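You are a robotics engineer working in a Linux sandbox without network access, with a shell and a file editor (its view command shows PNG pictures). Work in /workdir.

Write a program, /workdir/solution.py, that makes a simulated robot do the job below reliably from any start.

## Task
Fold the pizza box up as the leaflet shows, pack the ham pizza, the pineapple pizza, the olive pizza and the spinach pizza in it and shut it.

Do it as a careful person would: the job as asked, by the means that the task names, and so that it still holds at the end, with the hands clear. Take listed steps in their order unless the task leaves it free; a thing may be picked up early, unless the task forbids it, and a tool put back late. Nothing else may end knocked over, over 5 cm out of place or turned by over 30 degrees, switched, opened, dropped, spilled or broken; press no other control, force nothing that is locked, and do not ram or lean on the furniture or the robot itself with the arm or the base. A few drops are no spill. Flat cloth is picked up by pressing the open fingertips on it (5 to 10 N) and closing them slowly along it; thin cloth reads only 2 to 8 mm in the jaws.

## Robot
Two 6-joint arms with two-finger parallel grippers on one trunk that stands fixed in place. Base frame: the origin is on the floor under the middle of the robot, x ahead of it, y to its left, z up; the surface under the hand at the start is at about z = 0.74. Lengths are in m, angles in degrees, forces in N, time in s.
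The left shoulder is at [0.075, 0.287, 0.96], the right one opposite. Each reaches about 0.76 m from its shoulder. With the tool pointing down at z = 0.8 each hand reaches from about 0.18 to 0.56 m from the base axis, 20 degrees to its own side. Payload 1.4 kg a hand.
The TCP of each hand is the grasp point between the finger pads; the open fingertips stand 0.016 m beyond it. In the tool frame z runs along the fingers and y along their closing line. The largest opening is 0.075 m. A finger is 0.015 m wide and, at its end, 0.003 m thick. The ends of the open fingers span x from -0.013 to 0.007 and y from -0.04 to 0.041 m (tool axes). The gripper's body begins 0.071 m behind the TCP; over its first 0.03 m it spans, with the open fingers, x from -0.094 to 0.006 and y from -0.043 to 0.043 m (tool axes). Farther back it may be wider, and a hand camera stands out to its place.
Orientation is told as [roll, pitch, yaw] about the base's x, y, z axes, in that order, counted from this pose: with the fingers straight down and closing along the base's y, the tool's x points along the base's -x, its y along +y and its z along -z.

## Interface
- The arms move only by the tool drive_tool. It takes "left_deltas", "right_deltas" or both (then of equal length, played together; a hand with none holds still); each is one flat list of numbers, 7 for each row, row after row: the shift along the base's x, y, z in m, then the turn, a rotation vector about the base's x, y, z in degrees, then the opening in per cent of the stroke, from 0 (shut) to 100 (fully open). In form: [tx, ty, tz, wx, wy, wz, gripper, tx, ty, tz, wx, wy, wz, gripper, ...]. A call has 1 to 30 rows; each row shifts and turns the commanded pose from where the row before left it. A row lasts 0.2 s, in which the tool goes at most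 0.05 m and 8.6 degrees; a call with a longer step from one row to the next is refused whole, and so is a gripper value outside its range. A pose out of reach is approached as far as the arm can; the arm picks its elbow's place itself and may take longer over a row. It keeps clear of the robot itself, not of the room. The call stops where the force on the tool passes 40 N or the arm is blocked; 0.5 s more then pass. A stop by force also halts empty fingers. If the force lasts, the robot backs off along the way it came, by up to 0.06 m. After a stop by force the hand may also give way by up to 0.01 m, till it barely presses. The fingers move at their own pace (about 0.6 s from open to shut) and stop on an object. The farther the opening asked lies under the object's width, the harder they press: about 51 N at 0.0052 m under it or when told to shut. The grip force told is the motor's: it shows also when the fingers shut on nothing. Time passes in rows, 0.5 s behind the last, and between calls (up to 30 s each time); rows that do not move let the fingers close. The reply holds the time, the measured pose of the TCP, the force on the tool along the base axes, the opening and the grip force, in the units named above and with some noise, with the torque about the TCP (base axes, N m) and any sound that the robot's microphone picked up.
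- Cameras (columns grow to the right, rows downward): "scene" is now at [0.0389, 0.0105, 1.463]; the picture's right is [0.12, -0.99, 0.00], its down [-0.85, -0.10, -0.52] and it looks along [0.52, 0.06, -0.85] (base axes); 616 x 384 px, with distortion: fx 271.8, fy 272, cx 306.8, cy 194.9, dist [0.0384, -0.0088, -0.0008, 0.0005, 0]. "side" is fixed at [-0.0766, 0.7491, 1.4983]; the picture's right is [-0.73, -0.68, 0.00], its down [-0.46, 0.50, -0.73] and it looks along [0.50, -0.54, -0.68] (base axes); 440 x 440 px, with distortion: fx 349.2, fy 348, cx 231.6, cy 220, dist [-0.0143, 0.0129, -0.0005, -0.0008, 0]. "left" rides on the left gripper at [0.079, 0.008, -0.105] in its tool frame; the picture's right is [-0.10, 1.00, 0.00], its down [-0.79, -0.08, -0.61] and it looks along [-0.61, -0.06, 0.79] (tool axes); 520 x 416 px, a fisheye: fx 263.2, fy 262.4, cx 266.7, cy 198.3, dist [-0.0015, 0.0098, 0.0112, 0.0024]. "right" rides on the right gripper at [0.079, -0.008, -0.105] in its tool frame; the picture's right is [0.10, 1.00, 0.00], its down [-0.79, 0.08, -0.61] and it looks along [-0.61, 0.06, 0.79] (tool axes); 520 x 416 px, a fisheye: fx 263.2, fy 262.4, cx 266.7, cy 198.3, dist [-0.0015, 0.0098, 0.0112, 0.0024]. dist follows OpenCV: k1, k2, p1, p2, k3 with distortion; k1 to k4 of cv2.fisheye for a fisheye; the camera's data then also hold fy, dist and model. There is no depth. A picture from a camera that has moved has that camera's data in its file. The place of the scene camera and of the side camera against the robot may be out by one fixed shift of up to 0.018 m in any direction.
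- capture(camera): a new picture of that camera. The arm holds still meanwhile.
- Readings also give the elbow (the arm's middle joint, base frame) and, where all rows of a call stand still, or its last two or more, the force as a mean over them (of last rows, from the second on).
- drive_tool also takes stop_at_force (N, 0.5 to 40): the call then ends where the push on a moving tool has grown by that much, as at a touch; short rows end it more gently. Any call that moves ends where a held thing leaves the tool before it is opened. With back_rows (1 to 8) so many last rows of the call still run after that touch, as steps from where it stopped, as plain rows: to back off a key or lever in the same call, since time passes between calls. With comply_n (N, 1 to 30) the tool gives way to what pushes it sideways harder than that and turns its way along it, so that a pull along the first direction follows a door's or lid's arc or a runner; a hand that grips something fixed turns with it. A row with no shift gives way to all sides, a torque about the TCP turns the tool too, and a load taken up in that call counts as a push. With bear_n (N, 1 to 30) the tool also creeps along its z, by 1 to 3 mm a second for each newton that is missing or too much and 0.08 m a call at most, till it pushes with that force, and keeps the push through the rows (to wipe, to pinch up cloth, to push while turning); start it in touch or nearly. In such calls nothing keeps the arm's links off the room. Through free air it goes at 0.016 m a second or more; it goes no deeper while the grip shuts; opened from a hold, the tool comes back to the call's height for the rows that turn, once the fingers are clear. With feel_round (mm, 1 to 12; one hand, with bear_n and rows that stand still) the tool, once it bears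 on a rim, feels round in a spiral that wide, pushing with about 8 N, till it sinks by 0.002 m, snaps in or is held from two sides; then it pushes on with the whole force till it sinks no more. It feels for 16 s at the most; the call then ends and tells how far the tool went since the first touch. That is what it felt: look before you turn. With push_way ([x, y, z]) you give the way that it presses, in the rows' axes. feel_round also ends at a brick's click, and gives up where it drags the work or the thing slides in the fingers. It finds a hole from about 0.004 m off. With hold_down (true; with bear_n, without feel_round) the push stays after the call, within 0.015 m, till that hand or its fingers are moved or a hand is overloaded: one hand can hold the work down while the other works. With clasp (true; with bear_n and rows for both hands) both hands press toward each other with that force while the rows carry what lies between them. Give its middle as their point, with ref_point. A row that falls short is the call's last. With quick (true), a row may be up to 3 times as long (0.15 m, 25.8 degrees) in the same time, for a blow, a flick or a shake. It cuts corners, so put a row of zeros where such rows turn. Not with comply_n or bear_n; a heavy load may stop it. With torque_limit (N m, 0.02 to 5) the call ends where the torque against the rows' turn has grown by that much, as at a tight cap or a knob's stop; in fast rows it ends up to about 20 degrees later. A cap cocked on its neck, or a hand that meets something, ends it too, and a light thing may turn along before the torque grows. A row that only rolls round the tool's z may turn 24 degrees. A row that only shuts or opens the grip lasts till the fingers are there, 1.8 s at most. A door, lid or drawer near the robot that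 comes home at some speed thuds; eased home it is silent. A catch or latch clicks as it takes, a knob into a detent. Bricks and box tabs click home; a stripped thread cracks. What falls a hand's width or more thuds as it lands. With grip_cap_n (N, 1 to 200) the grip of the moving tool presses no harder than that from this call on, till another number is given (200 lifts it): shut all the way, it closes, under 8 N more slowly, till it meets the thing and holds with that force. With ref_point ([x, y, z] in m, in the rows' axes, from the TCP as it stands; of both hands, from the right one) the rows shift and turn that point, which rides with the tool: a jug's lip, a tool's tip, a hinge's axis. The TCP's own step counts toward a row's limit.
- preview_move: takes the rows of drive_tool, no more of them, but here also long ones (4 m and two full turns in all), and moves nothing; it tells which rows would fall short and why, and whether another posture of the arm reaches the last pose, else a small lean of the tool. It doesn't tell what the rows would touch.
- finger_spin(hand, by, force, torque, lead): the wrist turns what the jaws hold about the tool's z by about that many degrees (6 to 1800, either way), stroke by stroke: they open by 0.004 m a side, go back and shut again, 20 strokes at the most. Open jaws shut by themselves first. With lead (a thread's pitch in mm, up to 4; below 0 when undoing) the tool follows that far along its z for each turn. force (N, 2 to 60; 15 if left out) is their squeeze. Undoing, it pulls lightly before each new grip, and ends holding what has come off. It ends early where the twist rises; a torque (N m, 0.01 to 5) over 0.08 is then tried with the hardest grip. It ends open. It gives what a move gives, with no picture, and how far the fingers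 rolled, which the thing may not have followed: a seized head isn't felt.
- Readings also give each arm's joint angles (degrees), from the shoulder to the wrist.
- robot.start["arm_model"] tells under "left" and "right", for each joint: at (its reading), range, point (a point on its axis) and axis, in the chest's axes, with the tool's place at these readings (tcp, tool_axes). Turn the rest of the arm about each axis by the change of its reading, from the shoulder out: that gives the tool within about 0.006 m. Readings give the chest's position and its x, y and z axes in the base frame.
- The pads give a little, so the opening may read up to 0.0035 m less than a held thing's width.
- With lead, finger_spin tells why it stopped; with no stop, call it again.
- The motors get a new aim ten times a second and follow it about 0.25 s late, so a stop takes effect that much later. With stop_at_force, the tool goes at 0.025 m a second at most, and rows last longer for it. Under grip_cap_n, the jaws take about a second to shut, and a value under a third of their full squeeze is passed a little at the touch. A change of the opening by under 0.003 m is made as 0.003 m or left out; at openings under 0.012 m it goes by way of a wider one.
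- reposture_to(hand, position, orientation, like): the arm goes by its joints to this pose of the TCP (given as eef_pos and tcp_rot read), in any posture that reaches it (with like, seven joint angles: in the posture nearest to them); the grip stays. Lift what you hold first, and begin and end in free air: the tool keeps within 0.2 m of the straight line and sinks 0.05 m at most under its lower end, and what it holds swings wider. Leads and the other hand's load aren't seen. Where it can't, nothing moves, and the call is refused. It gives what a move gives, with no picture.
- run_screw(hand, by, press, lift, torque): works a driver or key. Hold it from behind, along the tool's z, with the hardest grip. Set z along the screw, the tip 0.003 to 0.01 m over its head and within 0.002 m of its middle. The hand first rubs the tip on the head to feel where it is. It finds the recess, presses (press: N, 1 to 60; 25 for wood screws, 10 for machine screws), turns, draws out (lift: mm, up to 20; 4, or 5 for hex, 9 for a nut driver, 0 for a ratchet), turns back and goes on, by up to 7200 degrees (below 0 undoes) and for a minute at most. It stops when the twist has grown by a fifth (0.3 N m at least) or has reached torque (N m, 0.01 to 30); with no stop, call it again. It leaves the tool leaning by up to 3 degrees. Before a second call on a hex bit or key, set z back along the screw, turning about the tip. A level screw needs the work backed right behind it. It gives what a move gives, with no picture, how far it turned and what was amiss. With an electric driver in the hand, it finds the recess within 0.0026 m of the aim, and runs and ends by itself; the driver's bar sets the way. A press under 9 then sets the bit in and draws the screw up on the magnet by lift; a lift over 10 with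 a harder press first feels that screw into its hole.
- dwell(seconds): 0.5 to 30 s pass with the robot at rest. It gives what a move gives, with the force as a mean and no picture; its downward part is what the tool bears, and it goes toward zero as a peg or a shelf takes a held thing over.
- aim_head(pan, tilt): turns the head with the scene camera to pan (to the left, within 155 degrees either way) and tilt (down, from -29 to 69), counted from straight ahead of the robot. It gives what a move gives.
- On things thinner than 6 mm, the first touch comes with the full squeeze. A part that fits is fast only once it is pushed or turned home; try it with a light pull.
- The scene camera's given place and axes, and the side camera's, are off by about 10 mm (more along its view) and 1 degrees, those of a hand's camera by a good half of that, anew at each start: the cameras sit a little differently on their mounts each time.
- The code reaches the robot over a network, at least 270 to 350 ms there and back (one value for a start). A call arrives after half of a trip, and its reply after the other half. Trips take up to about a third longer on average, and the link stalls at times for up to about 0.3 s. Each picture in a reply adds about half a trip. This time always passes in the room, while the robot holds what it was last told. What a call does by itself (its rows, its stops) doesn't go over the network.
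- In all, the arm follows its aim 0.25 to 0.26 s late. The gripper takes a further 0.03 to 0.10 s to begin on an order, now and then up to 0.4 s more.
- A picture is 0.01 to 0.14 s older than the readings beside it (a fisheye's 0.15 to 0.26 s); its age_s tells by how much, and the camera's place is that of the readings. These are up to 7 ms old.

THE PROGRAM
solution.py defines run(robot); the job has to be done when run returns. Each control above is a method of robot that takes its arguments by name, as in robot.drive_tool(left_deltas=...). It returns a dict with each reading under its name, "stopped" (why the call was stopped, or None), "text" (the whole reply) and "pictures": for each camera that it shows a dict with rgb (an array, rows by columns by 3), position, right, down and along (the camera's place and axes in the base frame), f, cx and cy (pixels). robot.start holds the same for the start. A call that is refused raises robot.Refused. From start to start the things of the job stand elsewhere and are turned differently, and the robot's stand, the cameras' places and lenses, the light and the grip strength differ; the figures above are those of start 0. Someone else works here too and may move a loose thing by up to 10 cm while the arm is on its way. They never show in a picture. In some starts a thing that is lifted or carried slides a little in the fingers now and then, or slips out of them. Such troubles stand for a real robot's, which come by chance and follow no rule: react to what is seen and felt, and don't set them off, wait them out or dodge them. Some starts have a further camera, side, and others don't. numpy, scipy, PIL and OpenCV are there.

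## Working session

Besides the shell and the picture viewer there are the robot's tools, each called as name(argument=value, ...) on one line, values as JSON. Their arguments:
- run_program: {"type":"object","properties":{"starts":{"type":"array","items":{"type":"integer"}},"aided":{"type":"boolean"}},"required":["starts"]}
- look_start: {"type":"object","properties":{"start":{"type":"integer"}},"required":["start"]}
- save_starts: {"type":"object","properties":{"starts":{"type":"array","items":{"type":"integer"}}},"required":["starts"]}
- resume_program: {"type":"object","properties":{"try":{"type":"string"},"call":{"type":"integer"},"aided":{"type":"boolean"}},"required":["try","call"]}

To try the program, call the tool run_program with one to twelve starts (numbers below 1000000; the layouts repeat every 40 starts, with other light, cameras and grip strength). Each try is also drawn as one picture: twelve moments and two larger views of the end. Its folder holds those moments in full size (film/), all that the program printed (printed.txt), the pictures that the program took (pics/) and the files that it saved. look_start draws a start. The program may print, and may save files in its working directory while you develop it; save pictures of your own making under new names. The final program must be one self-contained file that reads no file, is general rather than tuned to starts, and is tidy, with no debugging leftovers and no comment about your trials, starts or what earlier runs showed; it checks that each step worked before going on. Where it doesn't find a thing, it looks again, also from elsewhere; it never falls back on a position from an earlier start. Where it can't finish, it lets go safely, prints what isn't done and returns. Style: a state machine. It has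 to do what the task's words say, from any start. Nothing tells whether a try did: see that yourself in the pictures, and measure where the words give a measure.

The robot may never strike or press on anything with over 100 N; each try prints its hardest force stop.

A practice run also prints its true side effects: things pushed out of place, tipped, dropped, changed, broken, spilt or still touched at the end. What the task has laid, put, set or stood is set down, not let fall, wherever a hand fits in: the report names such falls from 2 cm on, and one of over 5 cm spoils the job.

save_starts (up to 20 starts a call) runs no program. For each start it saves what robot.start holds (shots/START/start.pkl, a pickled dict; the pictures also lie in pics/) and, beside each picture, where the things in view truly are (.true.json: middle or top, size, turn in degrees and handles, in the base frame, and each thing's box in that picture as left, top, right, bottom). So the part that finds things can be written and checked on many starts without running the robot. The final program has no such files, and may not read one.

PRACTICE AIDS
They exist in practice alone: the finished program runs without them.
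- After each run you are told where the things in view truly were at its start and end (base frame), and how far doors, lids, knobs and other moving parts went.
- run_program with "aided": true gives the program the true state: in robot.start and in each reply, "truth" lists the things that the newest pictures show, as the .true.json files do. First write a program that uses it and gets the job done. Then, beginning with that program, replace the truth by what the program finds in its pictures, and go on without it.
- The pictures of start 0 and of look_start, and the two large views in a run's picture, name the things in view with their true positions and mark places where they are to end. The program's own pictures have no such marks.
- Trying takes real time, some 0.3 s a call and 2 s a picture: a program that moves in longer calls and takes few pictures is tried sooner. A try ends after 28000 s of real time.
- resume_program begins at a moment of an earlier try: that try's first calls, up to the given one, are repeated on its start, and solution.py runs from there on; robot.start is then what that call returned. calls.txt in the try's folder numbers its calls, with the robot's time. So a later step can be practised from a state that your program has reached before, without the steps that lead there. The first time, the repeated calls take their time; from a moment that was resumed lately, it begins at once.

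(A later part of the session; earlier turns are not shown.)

run_program(starts=[6,11,12,15,16,19,23,24,25,27,28,31], aided=true)

```text
start 6: the program ran to its end; ended at 2311 s after 981 calls; force stops 0; side effects: pizza box right dust is still touched; pizza box left dust is still touched; picture: runs/074_start6/film.png
truly, at the start (base frame, m): pizza box middle [0.351, 0.187, 0.741], turned -95.0 degrees; ham pizza middle [0.447, -0.138, 0.759], turned -77.0 degrees; pizza box inside top [0.353, 0.187, 0.743], turned -95.0 degrees; pineapple pizza middle [0.426, -0.051, 0.759], turned -7.0 degrees; olive pizza middle [0.36, -0.159, 0.759], turned 63.0 degrees; spinach pizza middle [0.339, -0.071, 0.759], turned 133.0 degrees; pizza box front wall middle [0.239, 0.196, 0.741], turned to -0.0 degrees (shut 90.0, open 0.0); pizza box right side middle [0.342, 0.069, 0.741], turned to 0.0 degrees (shut 90.0, open 0.0); pizza box right front ear middle [0.227, 0.078, 0.741], turned to -0.0 degrees (shut 90.0, open 0.0); pizza box wall top middle [0.211, 0.198, 0.741], turned to -0.0 degrees (shut 90.0, open 0.0); small beech board middle [0.393, -0.105, 0.745], turned -77.0 degrees; pizza box inner wall middle [0.184, 0.2, 0.741], turned to 0.0 degrees (shut 90.0, open 0.0); pizza box back wall middle [0.464, 0.178, 0.741], turned to -0.0 degrees (shut 90.0, open 0.0); pizza box left side middle [0.361, 0.304, 0.741], turned to 0.0 degrees (shut 90.0, open 0.0); pizza box right back ear middle [0.454, 0.06, 0.741], turned to 0.0 degrees (shut 90.0, open 0.0); pizza box left front ear middle [0.246, 0.314, 0.741], turned to -0.0 degrees (shut 90.0, open 0.0)
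truly, at the end (base frame, m): pizza box middle [0.02, 0.237, 0.665], turned -90.0 degrees; ham pizza middle [0.447, -0.15, 0.759], turned -80.0 degrees; pineapple pizza middle [0.431, -0.061, 0.759], turned -10.0 degrees; olive pizza middle [0.498, 0.253, 0.749], turned 111.0 degrees; spinach pizza middle [0.343, -0.077, 0.759], turned 130.0 degrees; pizza box left lid wing middle [0.204, 0.332, 0.796], turned to 79.1 degrees (shut 90.0, open 0.0); pizza box lid flap middle [0.298, 0.239, 0.83], turned to 20.8 degrees (shut 90.0, open 0.0); pizza box lid middle [0.21, 0.239, 0.778], turned to -5.2 degrees (shut 90.0, open 0.0); pizza box left back ear middle [0.075, 0.305, 0.733], turned to 94.1 degrees (shut 90.0, open 0.0); pizza box back wall middle [0.114, 0.238, 0.729], turned to -3.3 degrees (shut 90.0, open 0.0); pizza box right lid wing middle [0.205, 0.146, 0.797], turned to 81.4 degrees (shut 90.0, open 0.0); napkin middle [0.536, -0.398, 0.759], its own corners [[0.519, -0.476, 0.741], [0.457, -0.378, 0.741], [0.628, -0.301, 0.741], [0.66, -0.479, 0.741]], 32% lying open; pizza box left side middle [0.006, 0.331, 0.685], turned to 89.1 degrees (shut 90.0, open 0.0); pizza box right back ear middle [0.076, 0.17, 0.734], turned to 91.6 degrees (shut 90.0, open 0.0)
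truly, parts that move: pizza box front wall turns from 90 (shut) to 0 (open) degrees: -0 at the start, -0.5 to 90.9 on the way, 89.4 at the end; pizza box right side turns from 90 (shut) to 0 (open) degrees: 0 at the start, 0 to 140.9 on the way, 89.1 at the end; pizza box right front ear turns from 90 (shut) to 0 (open) degrees: -0 at the start, -10 to 141.8 on the way, 89.6 at the end; pizza box wall top turns from 90 (shut) to 0 (open) degrees: -0 at the start, -0.1 to 90.4 on the way, 89.4 at the end; pizza box inner wall turns from 90 (shut) to 0 (open) degrees: 0 at the start, 0 to 120.2 on the way, 90.1 at the end; pizza box back wall turns from 90 (shut) to 0 (open) degrees: -0 at the start, -3.4 to 0.9 on the way, -3.3 at the end; pizza box left side turns from 90 (shut) to 0 (open) degrees: 0 at the start, 0 to 138.7 on the way, 89.1 at the end; pizza box right back ear turns from 90 (shut) to 0 (open) degrees: 0 at the start, -10.3 to 156.9 on the way, 91.6 at the end
SURVEY 42s [351 187 -5] 
SIDES 359s [351 182 -5] ls=81 rs=84
SECOND_HAND 412s [344 179 -19] 
EARS 821s [444 139 1] lfe=87 rfe=84 lbe=96 rbe=93
INNER_WALL 1182s [459 128 12] wt=31 iw=59
FRONT_WALL 1300s [447 119 11] fw=34
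LOCK 1404s [431 110 9] ls=89 rs=89 lfe=90 rfe=90 fw=89 wt=90 iw=89
Setback in folding up the wings and the flap of the lid: the left hand falls short
  at call 686 ls=89 rs=89 lfe=90 rfe=90 lbe=95 rbe=92 fw=89 wt=90 iw=89 lw=84
Setback in folding up the wings and the flap of the lid: the flap is not where it should be
  at call 892 ls=89 rs=89 lfe=90 rfe=90 lbe=94 rbe=92 fw=89 wt=89 iw=90 bw=-3 lid=-6 lw=80 rw=86 flap=21
Setback in folding up the wings and the flap of the lid: the box is not where it should be
  at call 904 ls=89 rs=89 lfe=90 rfe=90 lbe=94 rbe=92 fw=89 wt=89 iw=90 bw=-3 lid=-5 lw=80 rw=85 flap=21
SKIP LID_EDGES
Setback in raising the back wall: the left hand falls short
  at call 908 ls=89 rs=89 lfe=90 rfe=90 lbe=94 rbe=92 fw=89 wt=89 iw=90 bw=-3 lid=-5 lw=79 rw=85 flap=21
Setback in raising the back wall: the left hand falls short
  at call 915 ls=89 rs=89 lfe=90 rfe=90 lbe=94 rbe=92 fw=89 wt=89 iw=90 bw=-3 lid=-5 lw=79 rw=84 flap=21
Setback in raising the back wall: the box is not where it should be
  at call 928 ls=89 rs=89 lfe=90 rfe=90 lbe=94 rbe=92 fw=89 wt=89 iw=90 bw=-3 lid=-5 lw=79 rw=84 flap=21
SKIP BACK_WALL
Setback in packing the pizzas: the left hand falls short
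  at call 932 ls=89 rs=89 lfe=90 rfe=90 lbe=94 rbe=92 fw=89 wt=89 iw=90 bw=-3 lid=-5 lw=79 rw=83 flap=21
Setback in packing the pizzas: the box is not where it should be
  at call 965 ls=89 rs=89 lfe=90 rfe=90 lbe=94 rbe=92 fw=89 wt=89 iw=90 bw=-3 lid=-5 lw=79 rw=82 flap=21
Setback in packing the pizzas: the box is not where it should be
  at call 977 ls=89 rs=89 lfe=90 rfe=90 lbe=94 rbe=92 fw=89 wt=89 iw=90 bw=-3 lid=-5 lw=79 rw=82 flap=21
SKIP PACK

start 11: the program ran to its end; ended at 1724 s after 723 calls; force stops 1, the hardest at 59 N; side effects: pizza box inner is still touched; picture: runs/074_start11/film.png
truly, at the start (base frame, m): pizza box middle [0.374, 0.179, 0.741], turned -106.0 degrees; ham pizza middle [0.341, -0.124, 0.759], turned 92.0 degrees; pizza box inside top [0.376, 0.179, 0.743], turned -106.0 degrees; pineapple pizza middle [0.344, -0.214, 0.759], turned 162.0 degrees; olive pizza middle [0.431, -0.121, 0.759], turned -128.0 degrees; spinach pizza middle [0.434, -0.21, 0.759], turned -58.0 degrees; small beech board middle [0.387, -0.167, 0.745], turned 92.0 degrees; pizza box right side middle [0.342, 0.066, 0.741], turned to 0.0 degrees (shut 90.0, open 0.0); pizza box right front ear middle [0.231, 0.098, 0.741], turned to -0.0 degrees (shut 90.0, open 0.0); pizza box front wall middle [0.265, 0.211, 0.741], turned to -0.0 degrees (shut 90.0, open 0.0); pizza box wall top middle [0.239, 0.218, 0.741], turned to -0.0 degrees (shut 90.0, open 0.0); pizza box right back ear middle [0.45, 0.035, 0.741], turned to 0.0 degrees (shut 90.0, open 0.0); pizza box inner wall middle [0.213, 0.226, 0.741], turned to 0.0 degrees (shut 90.0, open 0.0); pizza box back wall middle [0.483, 0.148, 0.741], turned to -0.0 degrees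 (shut 90.0, open 0.0); pizza box left side middle [0.407, 0.293, 0.741], turned to 0.0 degrees (shut 90.0, open 0.0); pizza box left front ear middle [0.296, 0.324, 0.741], turned to -0.0 degrees (shut 90.0, open 0.0)
truly, at the end (base frame, m): pizza box middle [0.185, 0.191, 0.742], turned -79.0 degrees; ham pizza middle [0.341, -0.124, 0.759], turned 92.0 degrees; pizza box inside top [0.186, 0.191, 0.743], turned -79.0 degrees; pineapple pizza middle [0.344, -0.214, 0.759], turned 162.0 degrees; olive pizza middle [0.431, -0.121, 0.759], turned -128.0 degrees; spinach pizza middle [0.434, -0.21, 0.759], turned -58.0 degrees; pizza box left back ear middle [0.26, 0.277, 0.768], turned to 77.2 degrees (shut 90.0, open 0.0); pizza box left lid wing middle [0.386, 0.326, 0.76], turned to 81.0 degrees (shut 90.0, open 0.0); pizza box left side middle [0.165, 0.285, 0.766], turned to 85.4 degrees (shut 90.0, open 0.0); pizza box back wall middle [0.296, 0.213, 0.742], turned to -0.3 degrees (shut 90.0, open 0.0); pizza box left front ear middle [0.085, 0.239, 0.768], turned to 86.0 degrees (shut 90.0, open 0.0); pizza box lid middle [0.401, 0.235, 0.742], turned to -0.1 degrees (shut 90.0, open 0.0); napkin middle [0.536, -0.398, 0.759], its own corners [[0.519, -0.476, 0.741], [0.457, -0.378, 0.741], [0.627, -0.301, 0.741], [0.66, -0.479, 0.741]], 32% lying open; pizza box right back ear middle [0.282, 0.14, 0.769], turned to 91.5 degrees (shut 90.0, open 0.0); pizza box inner wall middle [0.072, 0.168, 0.782], turned to 111.5 degrees (shut 90.0, open 0.0); pizza box lid flap middle [0.503, 0.255, 0.742], turned to 0.3 degrees (shut 90.0, open 0.0)
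truly, parts that move: pizza box right side turns from 90 (shut) to 0 (open) degrees: 0 at the start, 0 to 141.8 on the way, 84.7 at the end; pizza box right front ear turns from 90 (shut) to 0 (open) degrees: -0 at the start, -12 to 138.2 on the way, 81.8 at the end; pizza box front wall turns from 90 (shut) to 0 (open) degrees: -0 at the start, -0.6 to 64.7 on the way, 31.6 at the end; pizza box wall top turns from 90 (shut) to 0 (open) degrees: -0 at the start, -0 to 17 on the way, 7.5 at the end; pizza box right back ear turns from 90 (shut) to 0 (open) degrees: 0 at the start, -12.2 to 156.2 on the way, 91.5 at the end; pizza box inner wall turns from 90 (shut) to 0 (open) degrees: 0 at the start, 0 to 133.8 on the way, 111.5 at the end; pizza box back wall turns from 90 (shut) to 0 (open) degrees: -0 at the start, -2 to 0.3 on the way, -0.3 at the end; pizza box left side turns from 90 (shut) to 0 (open) degrees: 0 at the start, 0 to 143.6 on the way, 85.4 at the end
e=92
INNER_WALL 930s [489 121 17] ls=82 lfe=83 wt=5 iw=79
FRONT_WALL 1026s [498 126 15] rs=82 fw=32
Setback in locking the inner wall over the ears: the front wall has not come upright
  at call 471 ls=86 rs=82 lfe=86 rfe=82 lbe=94 rbe=92 fw=55 wt=5 iw=79
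Setback in locking the inner wall over the ears: the inner wall has not rolled over
  at call 504 ls=86 rs=86 lfe=86 rfe=93 lbe=94 rbe=92 fw=65 wt=7 iw=107
Setback in locking the inner wall over the ears: stopped in row 6 (left hand): the force on the tool passed its limit at 59 N (the readings are from after the stop); the commanded pose is now the measured one
  at call 523 ls=86 rs=84 lfe=86 rfe=82 lbe=94 rbe=92 fw=35 wt=8 iw=110
SKIP LOCK
Setback in folding up the wings and the flap of the lid: the left hand falls short
  at call 612 ls=86 rs=85 lfe=86 rfe=82 lbe=77 rbe=92 fw=36 wt=7 iw=111 lw=81
Setback in folding up the wings and the flap of the lid: the box is not where it should be
  at call 626 ls=86 rs=85 lfe=86 rfe=82 lbe=77 rbe=92 fw=35 wt=7 iw=111 lw=81
Setback in folding up the wings and the flap of the lid: the box is not where it should be
  at call 637 ls=86 rs=85 lfe=86 rfe=82 lbe=77 rbe=92 fw=34 wt=7 iw=112 lw=81
SKIP LID_EDGES
Setback in raising the back wall: the left hand falls short
  at call 644 ls=86 rs=85 lfe=86 rfe=82 lbe=77 rbe=92 fw=33 wt=7 iw=112 lw=81
Setback in raising the back wall: the box is not where it should be
  at call 656 ls=86 rs=85 lfe=86 rfe=82 lbe=77 rbe=92 fw=33 wt=7 iw=112 lw=81
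Setback in raising the back wall: the box is not where it should be
  at call 668 ls=86 rs=85 lfe=86 rfe=82 lbe=77 rbe=92 fw=33 wt=8 iw=112 lw=81
SKIP BACK_WALL
Setback in packing the pizzas: the left hand falls short
  at call 672 ls=86 rs=85 lfe=86 rfe=82 lbe=77 rbe=92 fw=32 wt=8 iw=112 lw=81
Setback in packing the pizzas: the left hand falls short
  at call 682 ls=86 rs=85 lfe=86 rfe=82 lbe=77 rbe=92 fw=32 wt=8 iw=112 lw=81
Setback in packing the pizzas: the box is not where it should be
  at call 694 ls=86 rs=85 lfe=86 rfe=82 lbe=77 rbe=92 fw=32 wt=8 iw=112 lw=81
SKIP PACK
Setback in shutting the lid: the left hand falls short
  at call 698 ls=85 rs=85 lfe=86 rfe=82 lbe=77 rbe=92 fw=32 wt=8 iw=112 lw=81
Setback in shutting the lid: the lid is not where it should be
  at call 709 ls=85 rs=85 lfe=86 rfe=82 lbe=77 rbe=92 fw=32 wt=8 iw=112 lw=81
Setback in shutting the lid: the lid is not where it should be
  at call 720 ls=85 rs=85 lfe=86 rfe=82 lbe=77 rbe=92 fw=32 wt=8 iw=112 lw=81

start 12: the program ran to its end; ended at 2274 s after 937 calls; force stops 2, the hardest at 55 N; side effects: pizza box inner is still touched; picture: runs/074_start12/film.png
truly, at the start (base frame, m): pizza box middle [0.364, 0.24, 0.741], turned -86.0 degrees; ham pizza middle [0.489, -0.008, 0.759], turned 1.0 degrees; pizza box inside top [0.366, 0.24, 0.743], turned -86.0 degrees; pineapple pizza middle [0.399, -0.009, 0.759], turned 71.0 degrees; olive pizza middle [0.49, -0.098, 0.759], turned 141.0 degrees; spinach pizza middle [0.4, -0.099, 0.759], turned -149.0 degrees; small beech board middle [0.444, -0.053, 0.745], turned 1.0 degrees; pizza box front wall middle [0.251, 0.232, 0.741], turned to -0.0 degrees (shut 90.0, open 0.0); pizza box wall top middle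 [0.224, 0.231, 0.741], turned to -0.0 degrees (shut 90.0, open 0.0); pizza box right side middle [0.372, 0.122, 0.741], turned to 0.0 degrees (shut 90.0, open 0.0); pizza box inner wall middle [0.197, 0.229, 0.741], turned to -0.0 degrees (shut 90.0, open 0.0); pizza box right front ear middle [0.257, 0.115, 0.741], turned to -0.0 degrees (shut 90.0, open 0.0); pizza box left side middle [0.357, 0.358, 0.741], turned to 0.0 degrees (shut 90.0, open 0.0); pizza box left front ear middle [0.242, 0.35, 0.741], turned to -0.0 degrees (shut 90.0, open 0.0); pizza box back wall middle [0.478, 0.247, 0.741], turned to -0.0 degrees (shut 90.0, open 0.0); pizza box right back ear middle [0.484, 0.129, 0.741], turned to 0.0 degrees (shut 90.0, open 0.0)
truly, at the end (base frame, m): pizza box middle [0.272, 0.129, 0.741], turned -70.0 degrees; ham pizza middle [0.234, 0.149, 0.752], turned 47.0 degrees; pizza box inside top [0.274, 0.13, 0.743], turned -70.0 degrees; pineapple pizza middle [0.297, 0.177, 0.752], turned 92.0 degrees; olive pizza middle [0.257, 0.086, 0.752], turned 161.0 degrees; spinach pizza middle [0.321, 0.114, 0.752], turned -133.0 degrees; pizza box left lid wing middle [0.296, 0.251, 0.846], turned to 24.7 degrees (shut 90.0, open 0.0); pizza box left side middle [0.238, 0.222, 0.765], turned to 77.5 degrees (shut 90.0, open 0.0); pizza box lid flap middle [0.292, 0.136, 0.937], turned to -22.7 degrees (shut 90.0, open 0.0); pizza box left back ear middle [0.326, 0.226, 0.771], turned to 94.0 degrees (shut 90.0, open 0.0); pizza box lid middle [0.34, 0.154, 0.848], turned to 73.9 degrees (shut 90.0, open 0.0); pizza box left front ear middle [0.163, 0.165, 0.771], turned to 80.6 degrees (shut 90.0, open 0.0); pizza box back wall middle [0.37, 0.165, 0.76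], turned to 50.4 degrees (shut 90.0, open 0.0); pizza box inner wall middle [0.145, 0.083, 0.772], turned to 94.2 degrees (shut 90.0, open 0.0)
truly, parts that move: pizza box front wall turns from 90 (shut) to 0 (open) degrees: -0 at the start, -0.6 to 68.5 on the way, 7.9 at the end; pizza box wall top turns from 90 (shut) to 0 (open) degrees: -0 at the start, -0.5 to 18.6 on the way, 9.3 at the end; pizza box right side turns from 90 (shut) to 0 (open) degrees: 0 at the start, 0 to 140 on the way, 83.3 at the end; pizza box inner wall turns from 90 (shut) to 0 (open) degrees: -0 at the start, -0.1 to 119.3 on the way, 94.2 at the end; pizza box right front ear turns from 90 (shut) to 0 (open) degrees: -0 at the start, -8.3 to 136.2 on the way, 80 at the end; pizza box left side turns from 90 (shut) to 0 (open) degrees: 0 at the start, 0 to 144.1 on the way, 77.5 at the end; pizza box left front ear turns from 90 (shut) to 0 (open) degrees: -0 at the start, -18 to 144.1 on the way, 80.6 at the end; pizza box back wall turns from 90 (shut) to 0 (open) degrees: -0 at the start, -3 to 59.2 on the way, 50.4 at the end
SURVEY 42s [364 240 4] 
SIDES 319s [373 253 1] ls=84 rs=83 lfe=-5 lbe=-6
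SECOND_HAND 373s [278 220 -9] 
Setback in folding the ears in: the right hand falls short
  at call 208 ls=85 rs=84 lfe=-5 lbe=-6 rbe=153
Setback in folding the ears in: the right hand falls short
  at call 229 ls=86 rs=79 lfe=-5 lbe=-6 rbe=89
EARS 887s [413 140 -1] lfe=86 rfe=81 lbe=94 rbe=88
INNER_WALL 1199s [451 160 9] wt=6 iw=70
FRONT_WALL 1320s [436 156 8] rs=80 fw=34
Setback in locking the inner wall over the ears: the inner wall has not rolled over
  at call 594 ls=88 rs=87 lfe=86 rfe=91 lbe=93 rbe=88 fw=55 wt=11 iw=107
Setback in locking the inner wall over the ears: stopped in row 3 (left hand): the force on the tool passed its limit at 55 N (the readings are from after the stop); the commanded pose is now the measured one
  at call 614 ls=86 rs=83 lfe=86 rfe=81 lbe=93 rbe=88 fw=31 wt=7 iw=69
Setback in locking the inner wall over the ears: the inner wall has not rolled over
  at call 647 ls=86 rs=86 lfe=91 rfe=98 lbe=93 rbe=88 fw=64 wt=10 iw=105
SKIP LOCK
Setback in folding up the wings and the flap of the lid: the left hand falls short
  at call 749 ls=86 rs=83 lfe=86 rfe=85 lbe=89 rbe=87 fw=48 wt=10 iw=102 bw=-3 lw=80
Setback in folding up the wings and the flap of the lid: the left hand falls short
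  at call 757 ls=86 rs=83 lfe=86 rfe=85 lbe=89 rbe=87 fw=47 wt=10 iw=102 bw=-3 lw=80
Setback in folding up the wings and the flap of the lid: the box is not where it should be
  at call 770 ls=86 rs=83 lfe=86 rfe=81 lbe=89 rbe=87 fw=47 wt=10 iw=102 bw=-3 lid=-2 lw=80
SKIP LID_EDGES
BACK_WALL 1893s [316 143 19] rs=83 lbe=89 fw=7 wt=5 iw=62 bw=35 lw=80
PACK 2083s [316 143 19] iw=60
Setback in shutting the lid: the lid does not stay shut
  at call 912 ls=78 rs=83 lfe=81 rfe=80 lbe=94 rbe=93 fw=9 wt=9 iw=96 bw=44 lid=74 lw=25 flap=-24
Setback in shutting the lid: the lid is not where it should be
  at call 923 ls=78 rs=83 lfe=81 rfe=80 lbe=94 rbe=89 fw=8 wt=9 iw=96 bw=50 lid=74 lw=25 flap=-24
Setback in shutting the lid: the lid is not where it should be
  at call 934 ls=78 rs=83 lfe=81 rfe=80 lbe=94 rbe=89 fw=8 wt=9 iw=94 bw=50 lid=74 lw=25 flap=-23

start 15: the program ran to its end; ended at 2325 s after 1023 calls; force stops 2, the hardest at 40 N; side effects: none; picture: runs/074_start15/film.png
truly, at the start (base frame, m): pizza box middle [0.431, 0.226, 0.741], turned -83.0 degrees; ham pizza middle [0.362, -0.055, 0.759], turned 98.0 degrees; pizza box inside top [0.433, 0.226, 0.743], turned -83.0 degrees; pineapple pizza middle [0.374, -0.145, 0.759], turned 168.0 degrees; olive pizza middle [0.452, -0.043, 0.759], turned -122.0 degrees; spinach pizza middle [0.464, -0.133, 0.759], turned -52.0 degrees; pizza box wall top middle [0.292, 0.208, 0.741], turned to -0.0 degrees (shut 90.0, open 0.0); pizza box inner wall middle [0.265, 0.204, 0.741], turned to 0.0 degrees (shut 90.0, open 0.0); pizza box right front ear middle [0.332, 0.094, 0.741], turned to -0.0 degrees (shut 90.0, open 0.0); pizza box front wall middle [0.319, 0.211, 0.741], turned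 to -0.0 degrees (shut 90.0, open 0.0); small beech board middle [0.413, -0.094, 0.745], turned 98.0 degrees; pizza box right side middle [0.446, 0.109, 0.741], turned to 0.0 degrees (shut 90.0, open 0.0); pizza box left front ear middle [0.302, 0.328, 0.741], turned to -0.0 degrees (shut 90.0, open 0.0); pizza box left side middle [0.416, 0.343, 0.741], turned to 0.0 degrees (shut 90.0, open 0.0); pizza box right back ear middle [0.558, 0.123, 0.741], turned to 0.0 degrees (shut 90.0, open 0.0); pizza box back wall middle [0.543, 0.24, 0.741], turned to -0.0 degrees (shut 90.0, open 0.0)
truly, at the end (base frame, m): pizza box middle [-0.176, 0.439, 0.049], turned -139.0 degrees; ham pizza middle [0.362, -0.056, 0.759], turned 98.0 degrees; pineapple pizza middle [0.469, 0.276, 0.749], turned 179.0 degrees; olive pizza middle [0.452, -0.044, 0.759], turned -122.0 degrees; spinach pizza middle [0.341, -0.123, 0.759], turned -75.0 degrees; napkin middle [0.586, -0.348, 0.759], its own corners [[0.569, -0.426, 0.741], [0.507, -0.328, 0.741], [0.677, -0.251, 0.741], [0.71, -0.429, 0.741]], 32% lying open
truly, parts that move: pizza box wall top turns from 90 (shut) to 0 (open) degrees: -0 at the start, -3 to 81.7 on the way, 79.6 at the end; pizza box inner wall turns from 90 (shut) to 0 (open) degrees: 0 at the start, -0.8 to 151.6 on the way, 99.5 at the end; pizza box right front ear turns from 90 (shut) to 0 (open) degrees: -0 at the start, -10.7 to 136.5 on the way, 89.6 at the end; pizza box front wall turns from 90 (shut) to 0 (open) degrees: -0 at the start, -0.3 to 90.5 on the way, 89.5 at the end; pizza box right side turns from 90 (shut) to 0 (open) degrees: 0 at the start, 0 to 141.2 on the way, 88.7 at the end; pizza box left front ear turns from 90 (shut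) to 0 (open) degrees: -0 at the start, -12.9 to 145.8 on the way, 89.6 at the end; pizza box left side turns from 90 (shut) to 0 (open) degrees: 0 at the start, 0 to 140.7 on the way, 88.7 at the end; pizza box right back ear turns from 90 (shut) to 0 (open) degrees: 0 at the start, -11 to 155.6 on the way, 91.1 at the end
e=93
EARS 821s [450 123 -9] lfe=87 rfe=81 lbe=94 rbe=92
INNER_WALL 1058s [435 147 12] iw=90
FRONT_WALL 1181s [456 147 13] rs=80 fw=32
Setback in locking the inner wall over the ears: the inner wall has not rolled over
  at call 560 ls=90 rs=92 lfe=92 rfe=101 lbe=94 rbe=92 fw=70 wt=3 iw=118
Setback in locking the inner wall over the ears: the inner wall has not rolled over
  at call 593 ls=92 rs=92 lfe=111 rfe=112 lbe=94 rbe=92 fw=70 wt=2 iw=116
LOCK 1431s [444 126 3] ls=89 rs=89 lfe=90 rfe=90 fw=90 wt=81 iw=98
Setback in folding up the wings and the flap of the lid: the flap is not where it should be
  at call 883 ls=89 rs=89 lfe=90 rfe=90 lbe=93 rbe=91 fw=90 wt=80 iw=100 bw=-3 lid=-4 lw=82 rw=84 flap=10
Setback in folding up the wings and the flap of the lid: the box is not where it should be
  at call 895 ls=89 rs=89 lfe=90 rfe=90 lbe=93 rbe=91 fw=90 wt=80 iw=100 bw=-3 lid=-4 lw=82 rw=84 flap=10
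Setback in folding up the wings and the flap of the lid: the box is not where it should be
  at call 908 ls=89 rs=89 lfe=90 rfe=90 lbe=93 rbe=91 fw=90 wt=80 iw=100 bw=-3 lid=-4 lw=82 rw=84 flap=10
SKIP LID_EDGES
Setback in raising the back wall: the left hand falls short
  at call 911 ls=89 rs=89 lfe=90 rfe=90 lbe=93 rbe=91 fw=90 wt=80 iw=100 bw=-3 lid=-4 lw=82 rw=84 flap=10
Setback in raising the back wall: the box is not where it should be
  at call 923 ls=89 rs=89 lfe=90 rfe=90 lbe=93 rbe=91 fw=90 wt=80 iw=100 bw=-3 lid=-4 lw=82 rw=84 flap=10
Setback in raising the back wall: the box is not where it should be
  at call 935 ls=89 rs=89 lfe=90 rfe=90 lbe=93 rbe=91 fw=90 wt=80 iw=100 bw=-3 lid=-4 lw=82 rw=84 flap=10
SKIP BACK_WALL
Setback in packing the pizzas: the left hand falls short
  at call 939 ls=89 rs=89 lfe=90 rfe=90 lbe=93 rbe=91 fw=90 wt=80 iw=100 bw=-3 lid=-4 lw=82 rw=84 flap=10
Setback in packing the pizzas: the box is not where it should be
  at call 972 ls=89 rs=89 lfe=90 rfe=90 lbe=93 rbe=91 fw=90 wt=80 iw=100 bw=-3 lid=-4 lw=82 rw=84 flap=10
Setback in packing the pizzas: the box is not where it should be
  at call 1005 ls=89 rs=89 lfe=90 rfe=90 lbe=93 rbe=91 fw=90 wt=80 iw=100 bw=-3 lid=-4 lw=82 rw=84 flap=10
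SKIP PACK
Setback in shutting the lid: the left hand falls short
  at call 1009 ls=89 rs=89 lfe=90 rfe=90 lbe=93 rbe=91 fw=90 wt=80 iw=100 bw=-3 lid=-4 lw=82 rw=84 flap=10
Setback in shutting the lid: the lid is not where it should be
  at call 1020 ls=89 rs=89 lfe=90 rfe=90 lbe=93 rbe=91 fw=90 wt=80 iw=100 bw=-3 lid=-4 lw=82 rw=84 flap=10

start 16: the program ran to its end; ended at 2260 s after 929 calls; force stops 0; side effects: none; picture: runs/074_start16/film.png
truly, at the start (base frame, m): pizza box middle [0.41, 0.139, 0.741], turned -88.0 degrees; ham pizza middle [0.572, -0.195, 0.759], turned -103.0 degrees; pizza box inside top [0.412, 0.139, 0.743], turned -88.0 degrees; pineapple pizza middle [0.592, -0.107, 0.759], turned -33.0 degrees; olive pizza middle [0.484, -0.175, 0.759], turned 37.0 degrees; spinach pizza middle [0.504, -0.087, 0.759], turned 107.0 degrees; pizza box inner wall middle [0.243, 0.135, 0.741], turned to -0.0 degrees (shut 90.0, open 0.0); pizza box wall top middle [0.27, 0.135, 0.741], turned to -0.0 degrees (shut 90.0, open 0.0); pizza box front wall middle [0.297, 0.136, 0.741], turned to -0.0 degrees (shut 90.0, open 0.0); pizza box right front ear middle [0.299, 0.018, 0.741], turned to -0.0 degrees (shut 90.0, open 0.0); small beech board middle [0.538, -0.141, 0.745], turned -103.0 degrees; pizza box left front ear middle [0.292, 0.254, 0.741], turned to -0.0 degrees (shut 90.0, open 0.0); pizza box right side middle [0.413, 0.021, 0.741], turned to 0.0 degrees (shut 90.0, open 0.0); pizza box left side middle [0.407, 0.257, 0.741], turned to 0.0 degrees (shut 90.0, open 0.0); pizza box right back ear middle [0.526, 0.025, 0.741], turned to 0.0 degrees (shut 90.0, open 0.0); pizza box back wall middle [0.523,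 0.142, 0.741], turned to -0.0 degrees (shut 90.0, open 0.0)
truly, at the end (base frame, m): pizza box middle [-0.149, 0.427, 0.049], turned -145.0 degrees; ham pizza middle [0.595, -0.228, 0.759], turned -91.0 degrees; pineapple pizza middle [0.597, -0.138, 0.759], turned -22.0 degrees; olive pizza middle [0.504, -0.222, 0.759], turned 47.0 degrees; spinach pizza middle [0.51, 0.238, 0.749], turned 120.0 degrees
truly, parts that move: pizza box inner wall turns from 90 (shut) to 0 (open) degrees: -0 at the start, -0.3 to 122.6 on the way, 90.5 at the end; pizza box wall top turns from 90 (shut) to 0 (open) degrees: -0 at the start, -0.1 to 89.6 on the way, 88.4 at the end; pizza box front wall turns from 90 (shut) to 0 (open) degrees: -0 at the start, -0.9 to 90.7 on the way, 89.4 at the end; pizza box right front ear turns from 90 (shut) to 0 (open) degrees: -0 at the start, -13.5 to 139.4 on the way, 89.6 at the end; pizza box left front ear turns from 90 (shut) to 0 (open) degrees: -0 at the start, -0.2 to 141.6 on the way, 89.6 at the end; pizza box right side turns from 90 (shut) to 0 (open) degrees: 0 at the start, 0 to 142.5 on the way, 89.1 at the end; pizza box left side turns from 90 (shut) to 0 (open) degrees: 0 at the start, 0 to 132.5 on the way, 89.2 at the end; pizza box right back ear turns from 90 (shut) to 0 (open) degrees: 0 at the start, -13.7 to 157.5 on the way, 92.6 at the end
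SECOND_HAND 528s [341 179 -21] 
EARS 952s [441 140 0] lfe=84 rfe=83 lbe=96 rbe=94
INNER_WALL 1217s [472 125 20] ls=77 wt=19 iw=61
FRONT_WALL 1309s [472 125 20] rs=83 fw=32
Setback in locking the inner wall over the ears: the inner wall has not rolled over
  at call 579 ls=92 rs=92 lfe=102 rfe=102 lbe=95 rbe=93 fw=85 wt=6 iw=116
LOCK 1510s [458 116 4] ls=89 rs=89 lfe=90 rfe=90 fw=89 wt=90 iw=90
Setback in folding up the wings and the flap of the lid: the left hand falls short
  at call 700 ls=89 rs=89 lfe=90 rfe=90 lbe=95 rbe=93 fw=89 wt=89 iw=90 lw=79
Setback in folding up the wings and the flap of the lid: the flap is not where it should be
  at call 810 ls=89 rs=89 lfe=90 rfe=90 lbe=95 rbe=93 fw=89 wt=88 iw=90 bw=-3 lid=-4 lw=79 rw=84 flap=12
Setback in folding up the wings and the flap of the lid: the box is not where it should be
  at call 823 ls=89 rs=89 lfe=90 rfe=90 lbe=95 rbe=93 fw=89 wt=88 iw=90 bw=-3 lid=-4 lw=79 rw=84 flap=12
SKIP LID_EDGES
Setback in raising the back wall: the left hand falls short
  at call 828 ls=89 rs=89 lfe=90 rfe=90 lbe=95 rbe=93 fw=89 wt=88 iw=90 bw=-3 lid=-4 lw=79 rw=84 flap=12
Setback in raising the back wall: the box is not where it should be
  at call 839 ls=89 rs=89 lfe=90 rfe=90 lbe=95 rbe=93 fw=89 wt=88 iw=90 bw=-3 lid=-4 lw=79 rw=84 flap=12
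Setback in raising the back wall: the box is not where it should be
  at call 852 ls=89 rs=89 lfe=90 rfe=90 lbe=95 rbe=93 fw=89 wt=88 iw=90 bw=-3 lid=-4 lw=79 rw=84 flap=12
SKIP BACK_WALL
Setback in packing the pizzas: the left hand falls short
  at call 856 ls=89 rs=89 lfe=90 rfe=90 lbe=95 rbe=93 fw=89 wt=88 iw=90 bw=-3 lid=-4 lw=79 rw=84 flap=12
Setback in packing the pizzas: the box is not where it should be
  at call 888 ls=89 rs=89 lfe=90 rfe=90 lbe=95 rbe=93 fw=89 wt=88 iw=90 bw=-3 lid=-4 lw=79 rw=84 flap=12
Setback in packing the pizzas: the box is not where it should be
  at call 900 ls=89 rs=89 lfe=90 rfe=90 lbe=95 rbe=93 fw=89 wt=88 iw=90 bw=-3 lid=-4 lw=79 rw=84 flap=12
SKIP PACK
Setback in shutting the lid: the left hand falls short
  at call 905 ls=89 rs=89 lfe=90 rfe=90 lbe=95 rbe=93 fw=89 wt=88 iw=90 bw=-3 lid=-4 lw=79 rw=84 flap=12
Setback in shutting the lid: the lid is not where it should be
  at call 915 ls=89 rs=89 lfe=90 rfe=90 lbe=95 rbe=93 fw=89 wt=88 iw=90 bw=-3 lid=-4 lw=79 rw=84 flap=12
Setback in shutting the lid: the lid is not where it should be
  at call 926 ls=89 rs=89 lfe=90 rfe=90 lbe=95 rbe=93 fw=89 wt=88 iw=90 bw=-3 lid=-4 lw=79 rw=84 flap=12

start 19: the program ran to its end; ended at 2130 s after 931 calls; force stops 4, the hardest at 40 N; side effects: none; picture: runs/074_start19/film.png
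truly, at the start (base frame, m): pizza box middle [0.441, 0.204, 0.741], turned -87.0 degrees; ham pizza middle [0.546, -0.159, 0.759], turned -77.0 degrees; pizza box inside top [0.443, 0.204, 0.743], turned -87.0 degrees; pineapple pizza middle [0.525, -0.071, 0.759], turned -7.0 degrees; olive pizza middle [0.458, -0.179, 0.759], turned 63.0 degrees; spinach pizza middle [0.438, -0.092, 0.759], turned 133.0 degrees; pizza box wall top middle [0.301, 0.197, 0.741], turned to -0.0 degrees (shut 90.0, open 0.0); pizza box inner wall middle [0.274, 0.195, 0.741], turned to 0.0 degrees (shut 90.0, open 0.0); pizza box front wall middle [0.328, 0.198, 0.741], turned to -0.0 degrees (shut 90.0, open 0.0); pizza box right front ear middle [0.333, 0.08, 0.741], turned to -0.0 degrees (shut 90.0, open 0.0); pizza box right side middle [0.448, 0.086, 0.741], turned to 0.0 degrees (shut 90.0, open 0.0); pizza box left front ear middle [0.32, 0.316, 0.741], turned to -0.0 degrees (shut 90.0, open 0.0); pizza box left side middle [0.435, 0.322, 0.741], turned to 0.0 degrees (shut 90.0, open 0.0); pizza box back wall middle [0.554, 0.21, 0.741], turned to -0.0 degrees (shut 90.0, open 0.0); pizza box right back ear middle [0.56, 0.093, 0.741], turned to 0.0 degrees (shut 90.0, open 0.0); napkin middle [0.636, -0.398, 0.759], its own corners [[0.619, -0.476, 0.741], [0.557, -0.378, 0.741], [0.728, -0.301, 0.741], [0.76, -0.479, 0.741]], 32% lying open
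truly, at the end (base frame, m): pizza box middle [-0.128, 0.382, 0.056], turned -118.0 degrees; ham pizza middle [0.546, -0.159, 0.759], turned -77.0 degrees; pineapple pizza middle [0.526, -0.072, 0.759], turned -7.0 degrees; olive pizza middle [0.397, -0.171, 0.757], turned 60.0 degrees; spinach pizza middle [0.438, -0.092, 0.759], turned 133.0 degrees
truly, parts that move: pizza box wall top turns from 90 (shut) to 0 (open) degrees: -0 at the start, -0.1 to 90.5 on the way, 52.2 at the end; pizza box inner wall turns from 90 (shut) to 0 (open) degrees: 0 at the start, -0.2 to 105 on the way, 61.6 at the end; pizza box front wall turns from 90 (shut) to 0 (open) degrees: -0 at the start, -0.9 to 90.5 on the way, 51.4 at the end; pizza box right front ear turns from 90 (shut) to 0 (open) degrees: -0 at the start, -10.2 to 140.6 on the way, 83.9 at the end; pizza box right side turns from 90 (shut) to 0 (open) degrees: 0 at the start, 0 to 141 on the way, 84.6 at the end; pizza box left front ear turns from 90 (shut) to 0 (open) degrees: -0 at the start, -11.7 to 141.7 on the way, 84.3 at the end; pizza box left side turns from 90 (shut) to 0 (open) degrees: 0 at the start, 0 to 140.1 on the way, 84.3 at the end; pizza box back wall turns from 90 (shut) to 0 (open) degrees: -0 at the start, -4.4 to 5.8 on the way, -3.3 at the end
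from after the stop); the commanded pose is now the measured one
  at call 589 ls=89 rs=89 lfe=90 rfe=90 lbe=94 rbe=92 fw=89 wt=84 iw=80
Setback in locking the inner wall over the ears: the front wall is not where it should be
  at call 651 ls=88 rs=88 lfe=90 rfe=90 lbe=94 rbe=92 fw=89 wt=70 iw=104
Setback in locking the inner wall over the ears: the front wall is not where it should be
  at call 669 ls=88 rs=88 lfe=90 rfe=90 lbe=94 rbe=92 fw=89 wt=70 iw=104
SKIP LOCK
Setback in folding up the wings and the flap of the lid: the left hand falls short
  at call 768 ls=87 rs=85 lfe=85 rfe=86 lbe=86 rbe=92 fw=52 wt=52 iw=62 bw=-3 lw=80
Setback in folding up the wings and the flap of the lid: the right wing is not where it should be
  at call 813 ls=84 rs=85 lfe=84 rfe=84 lbe=86 rbe=92 fw=51 wt=52 iw=62 bw=-3 lid=-4 lw=80 rw=35
Setback in folding up the wings and the flap of the lid: the box is not where it should be
  at call 825 ls=84 rs=85 lfe=84 rfe=84 lbe=86 rbe=92 fw=51 wt=52 iw=62 bw=-3 lid=-4 lw=80 rw=35
SKIP LID_EDGES
Setback in raising the back wall: the left hand falls short
  at call 830 ls=84 rs=85 lfe=84 rfe=84 lbe=86 rbe=92 fw=51 wt=52 iw=62 bw=-3 lid=-4 lw=80 rw=35
Setback in raising the back wall: the box is not where it should be
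  at call 841 ls=84 rs=85 lfe=84 rfe=84 lbe=86 rbe=92 fw=51 wt=52 iw=62 bw=-3 lid=-4 lw=80 rw=35
Setback in raising the back wall: the box is not where it should be
  at call 853 ls=84 rs=85 lfe=84 rfe=84 lbe=86 rbe=92 fw=51 wt=52 iw=62 bw=-3 lid=-4 lw=80 rw=35
SKIP BACK_WALL
Setback in packing the pizzas: the left hand falls short
  at call 858 ls=84 rs=85 lfe=84 rfe=84 lbe=86 rbe=92 fw=51 wt=52 iw=62 bw=-3 lid=-4 lw=80 rw=35
Setback in packing the pizzas: the box is not where it should be
  at call 890 ls=84 rs=85 lfe=84 rfe=84 lbe=86 rbe=92 fw=51 wt=52 iw=62 bw=-3 lid=-4 lw=80 rw=35
Setback in packing the pizzas: the box is not where it should be
  at call 902 ls=84 rs=85 lfe=84 rfe=84 lbe=86 rbe=92 fw=51 wt=52 iw=62 bw=-3 lid=-4 lw=80 rw=35
SKIP PACK
Setback in shutting the lid: the left hand falls short
  at call 907 ls=84 rs=85 lfe=84 rfe=84 lbe=86 rbe=92 fw=51 wt=52 iw=62 bw=-3 lid=-4 lw=80 rw=35
Setback in shutting the lid: the lid is not where it should be
  at call 917 ls=84 rs=85 lfe=84 rfe=84 lbe=86 rbe=92 fw=51 wt=52 iw=62 bw=-3 lid=-4 lw=80 rw=35
Setback in shutting the lid: the lid is not where it should be
  at call 928 ls=84 rs=85 lfe=84 rfe=84 lbe=86 rbe=92 fw=51 wt=52 iw=62 bw=-3 lid=-4 lw=80 rw=35

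start 23: the program ran to its end; ended at 2270 s after 991 calls; force stops 0; side effects: none; picture: runs/074_start23/film.png
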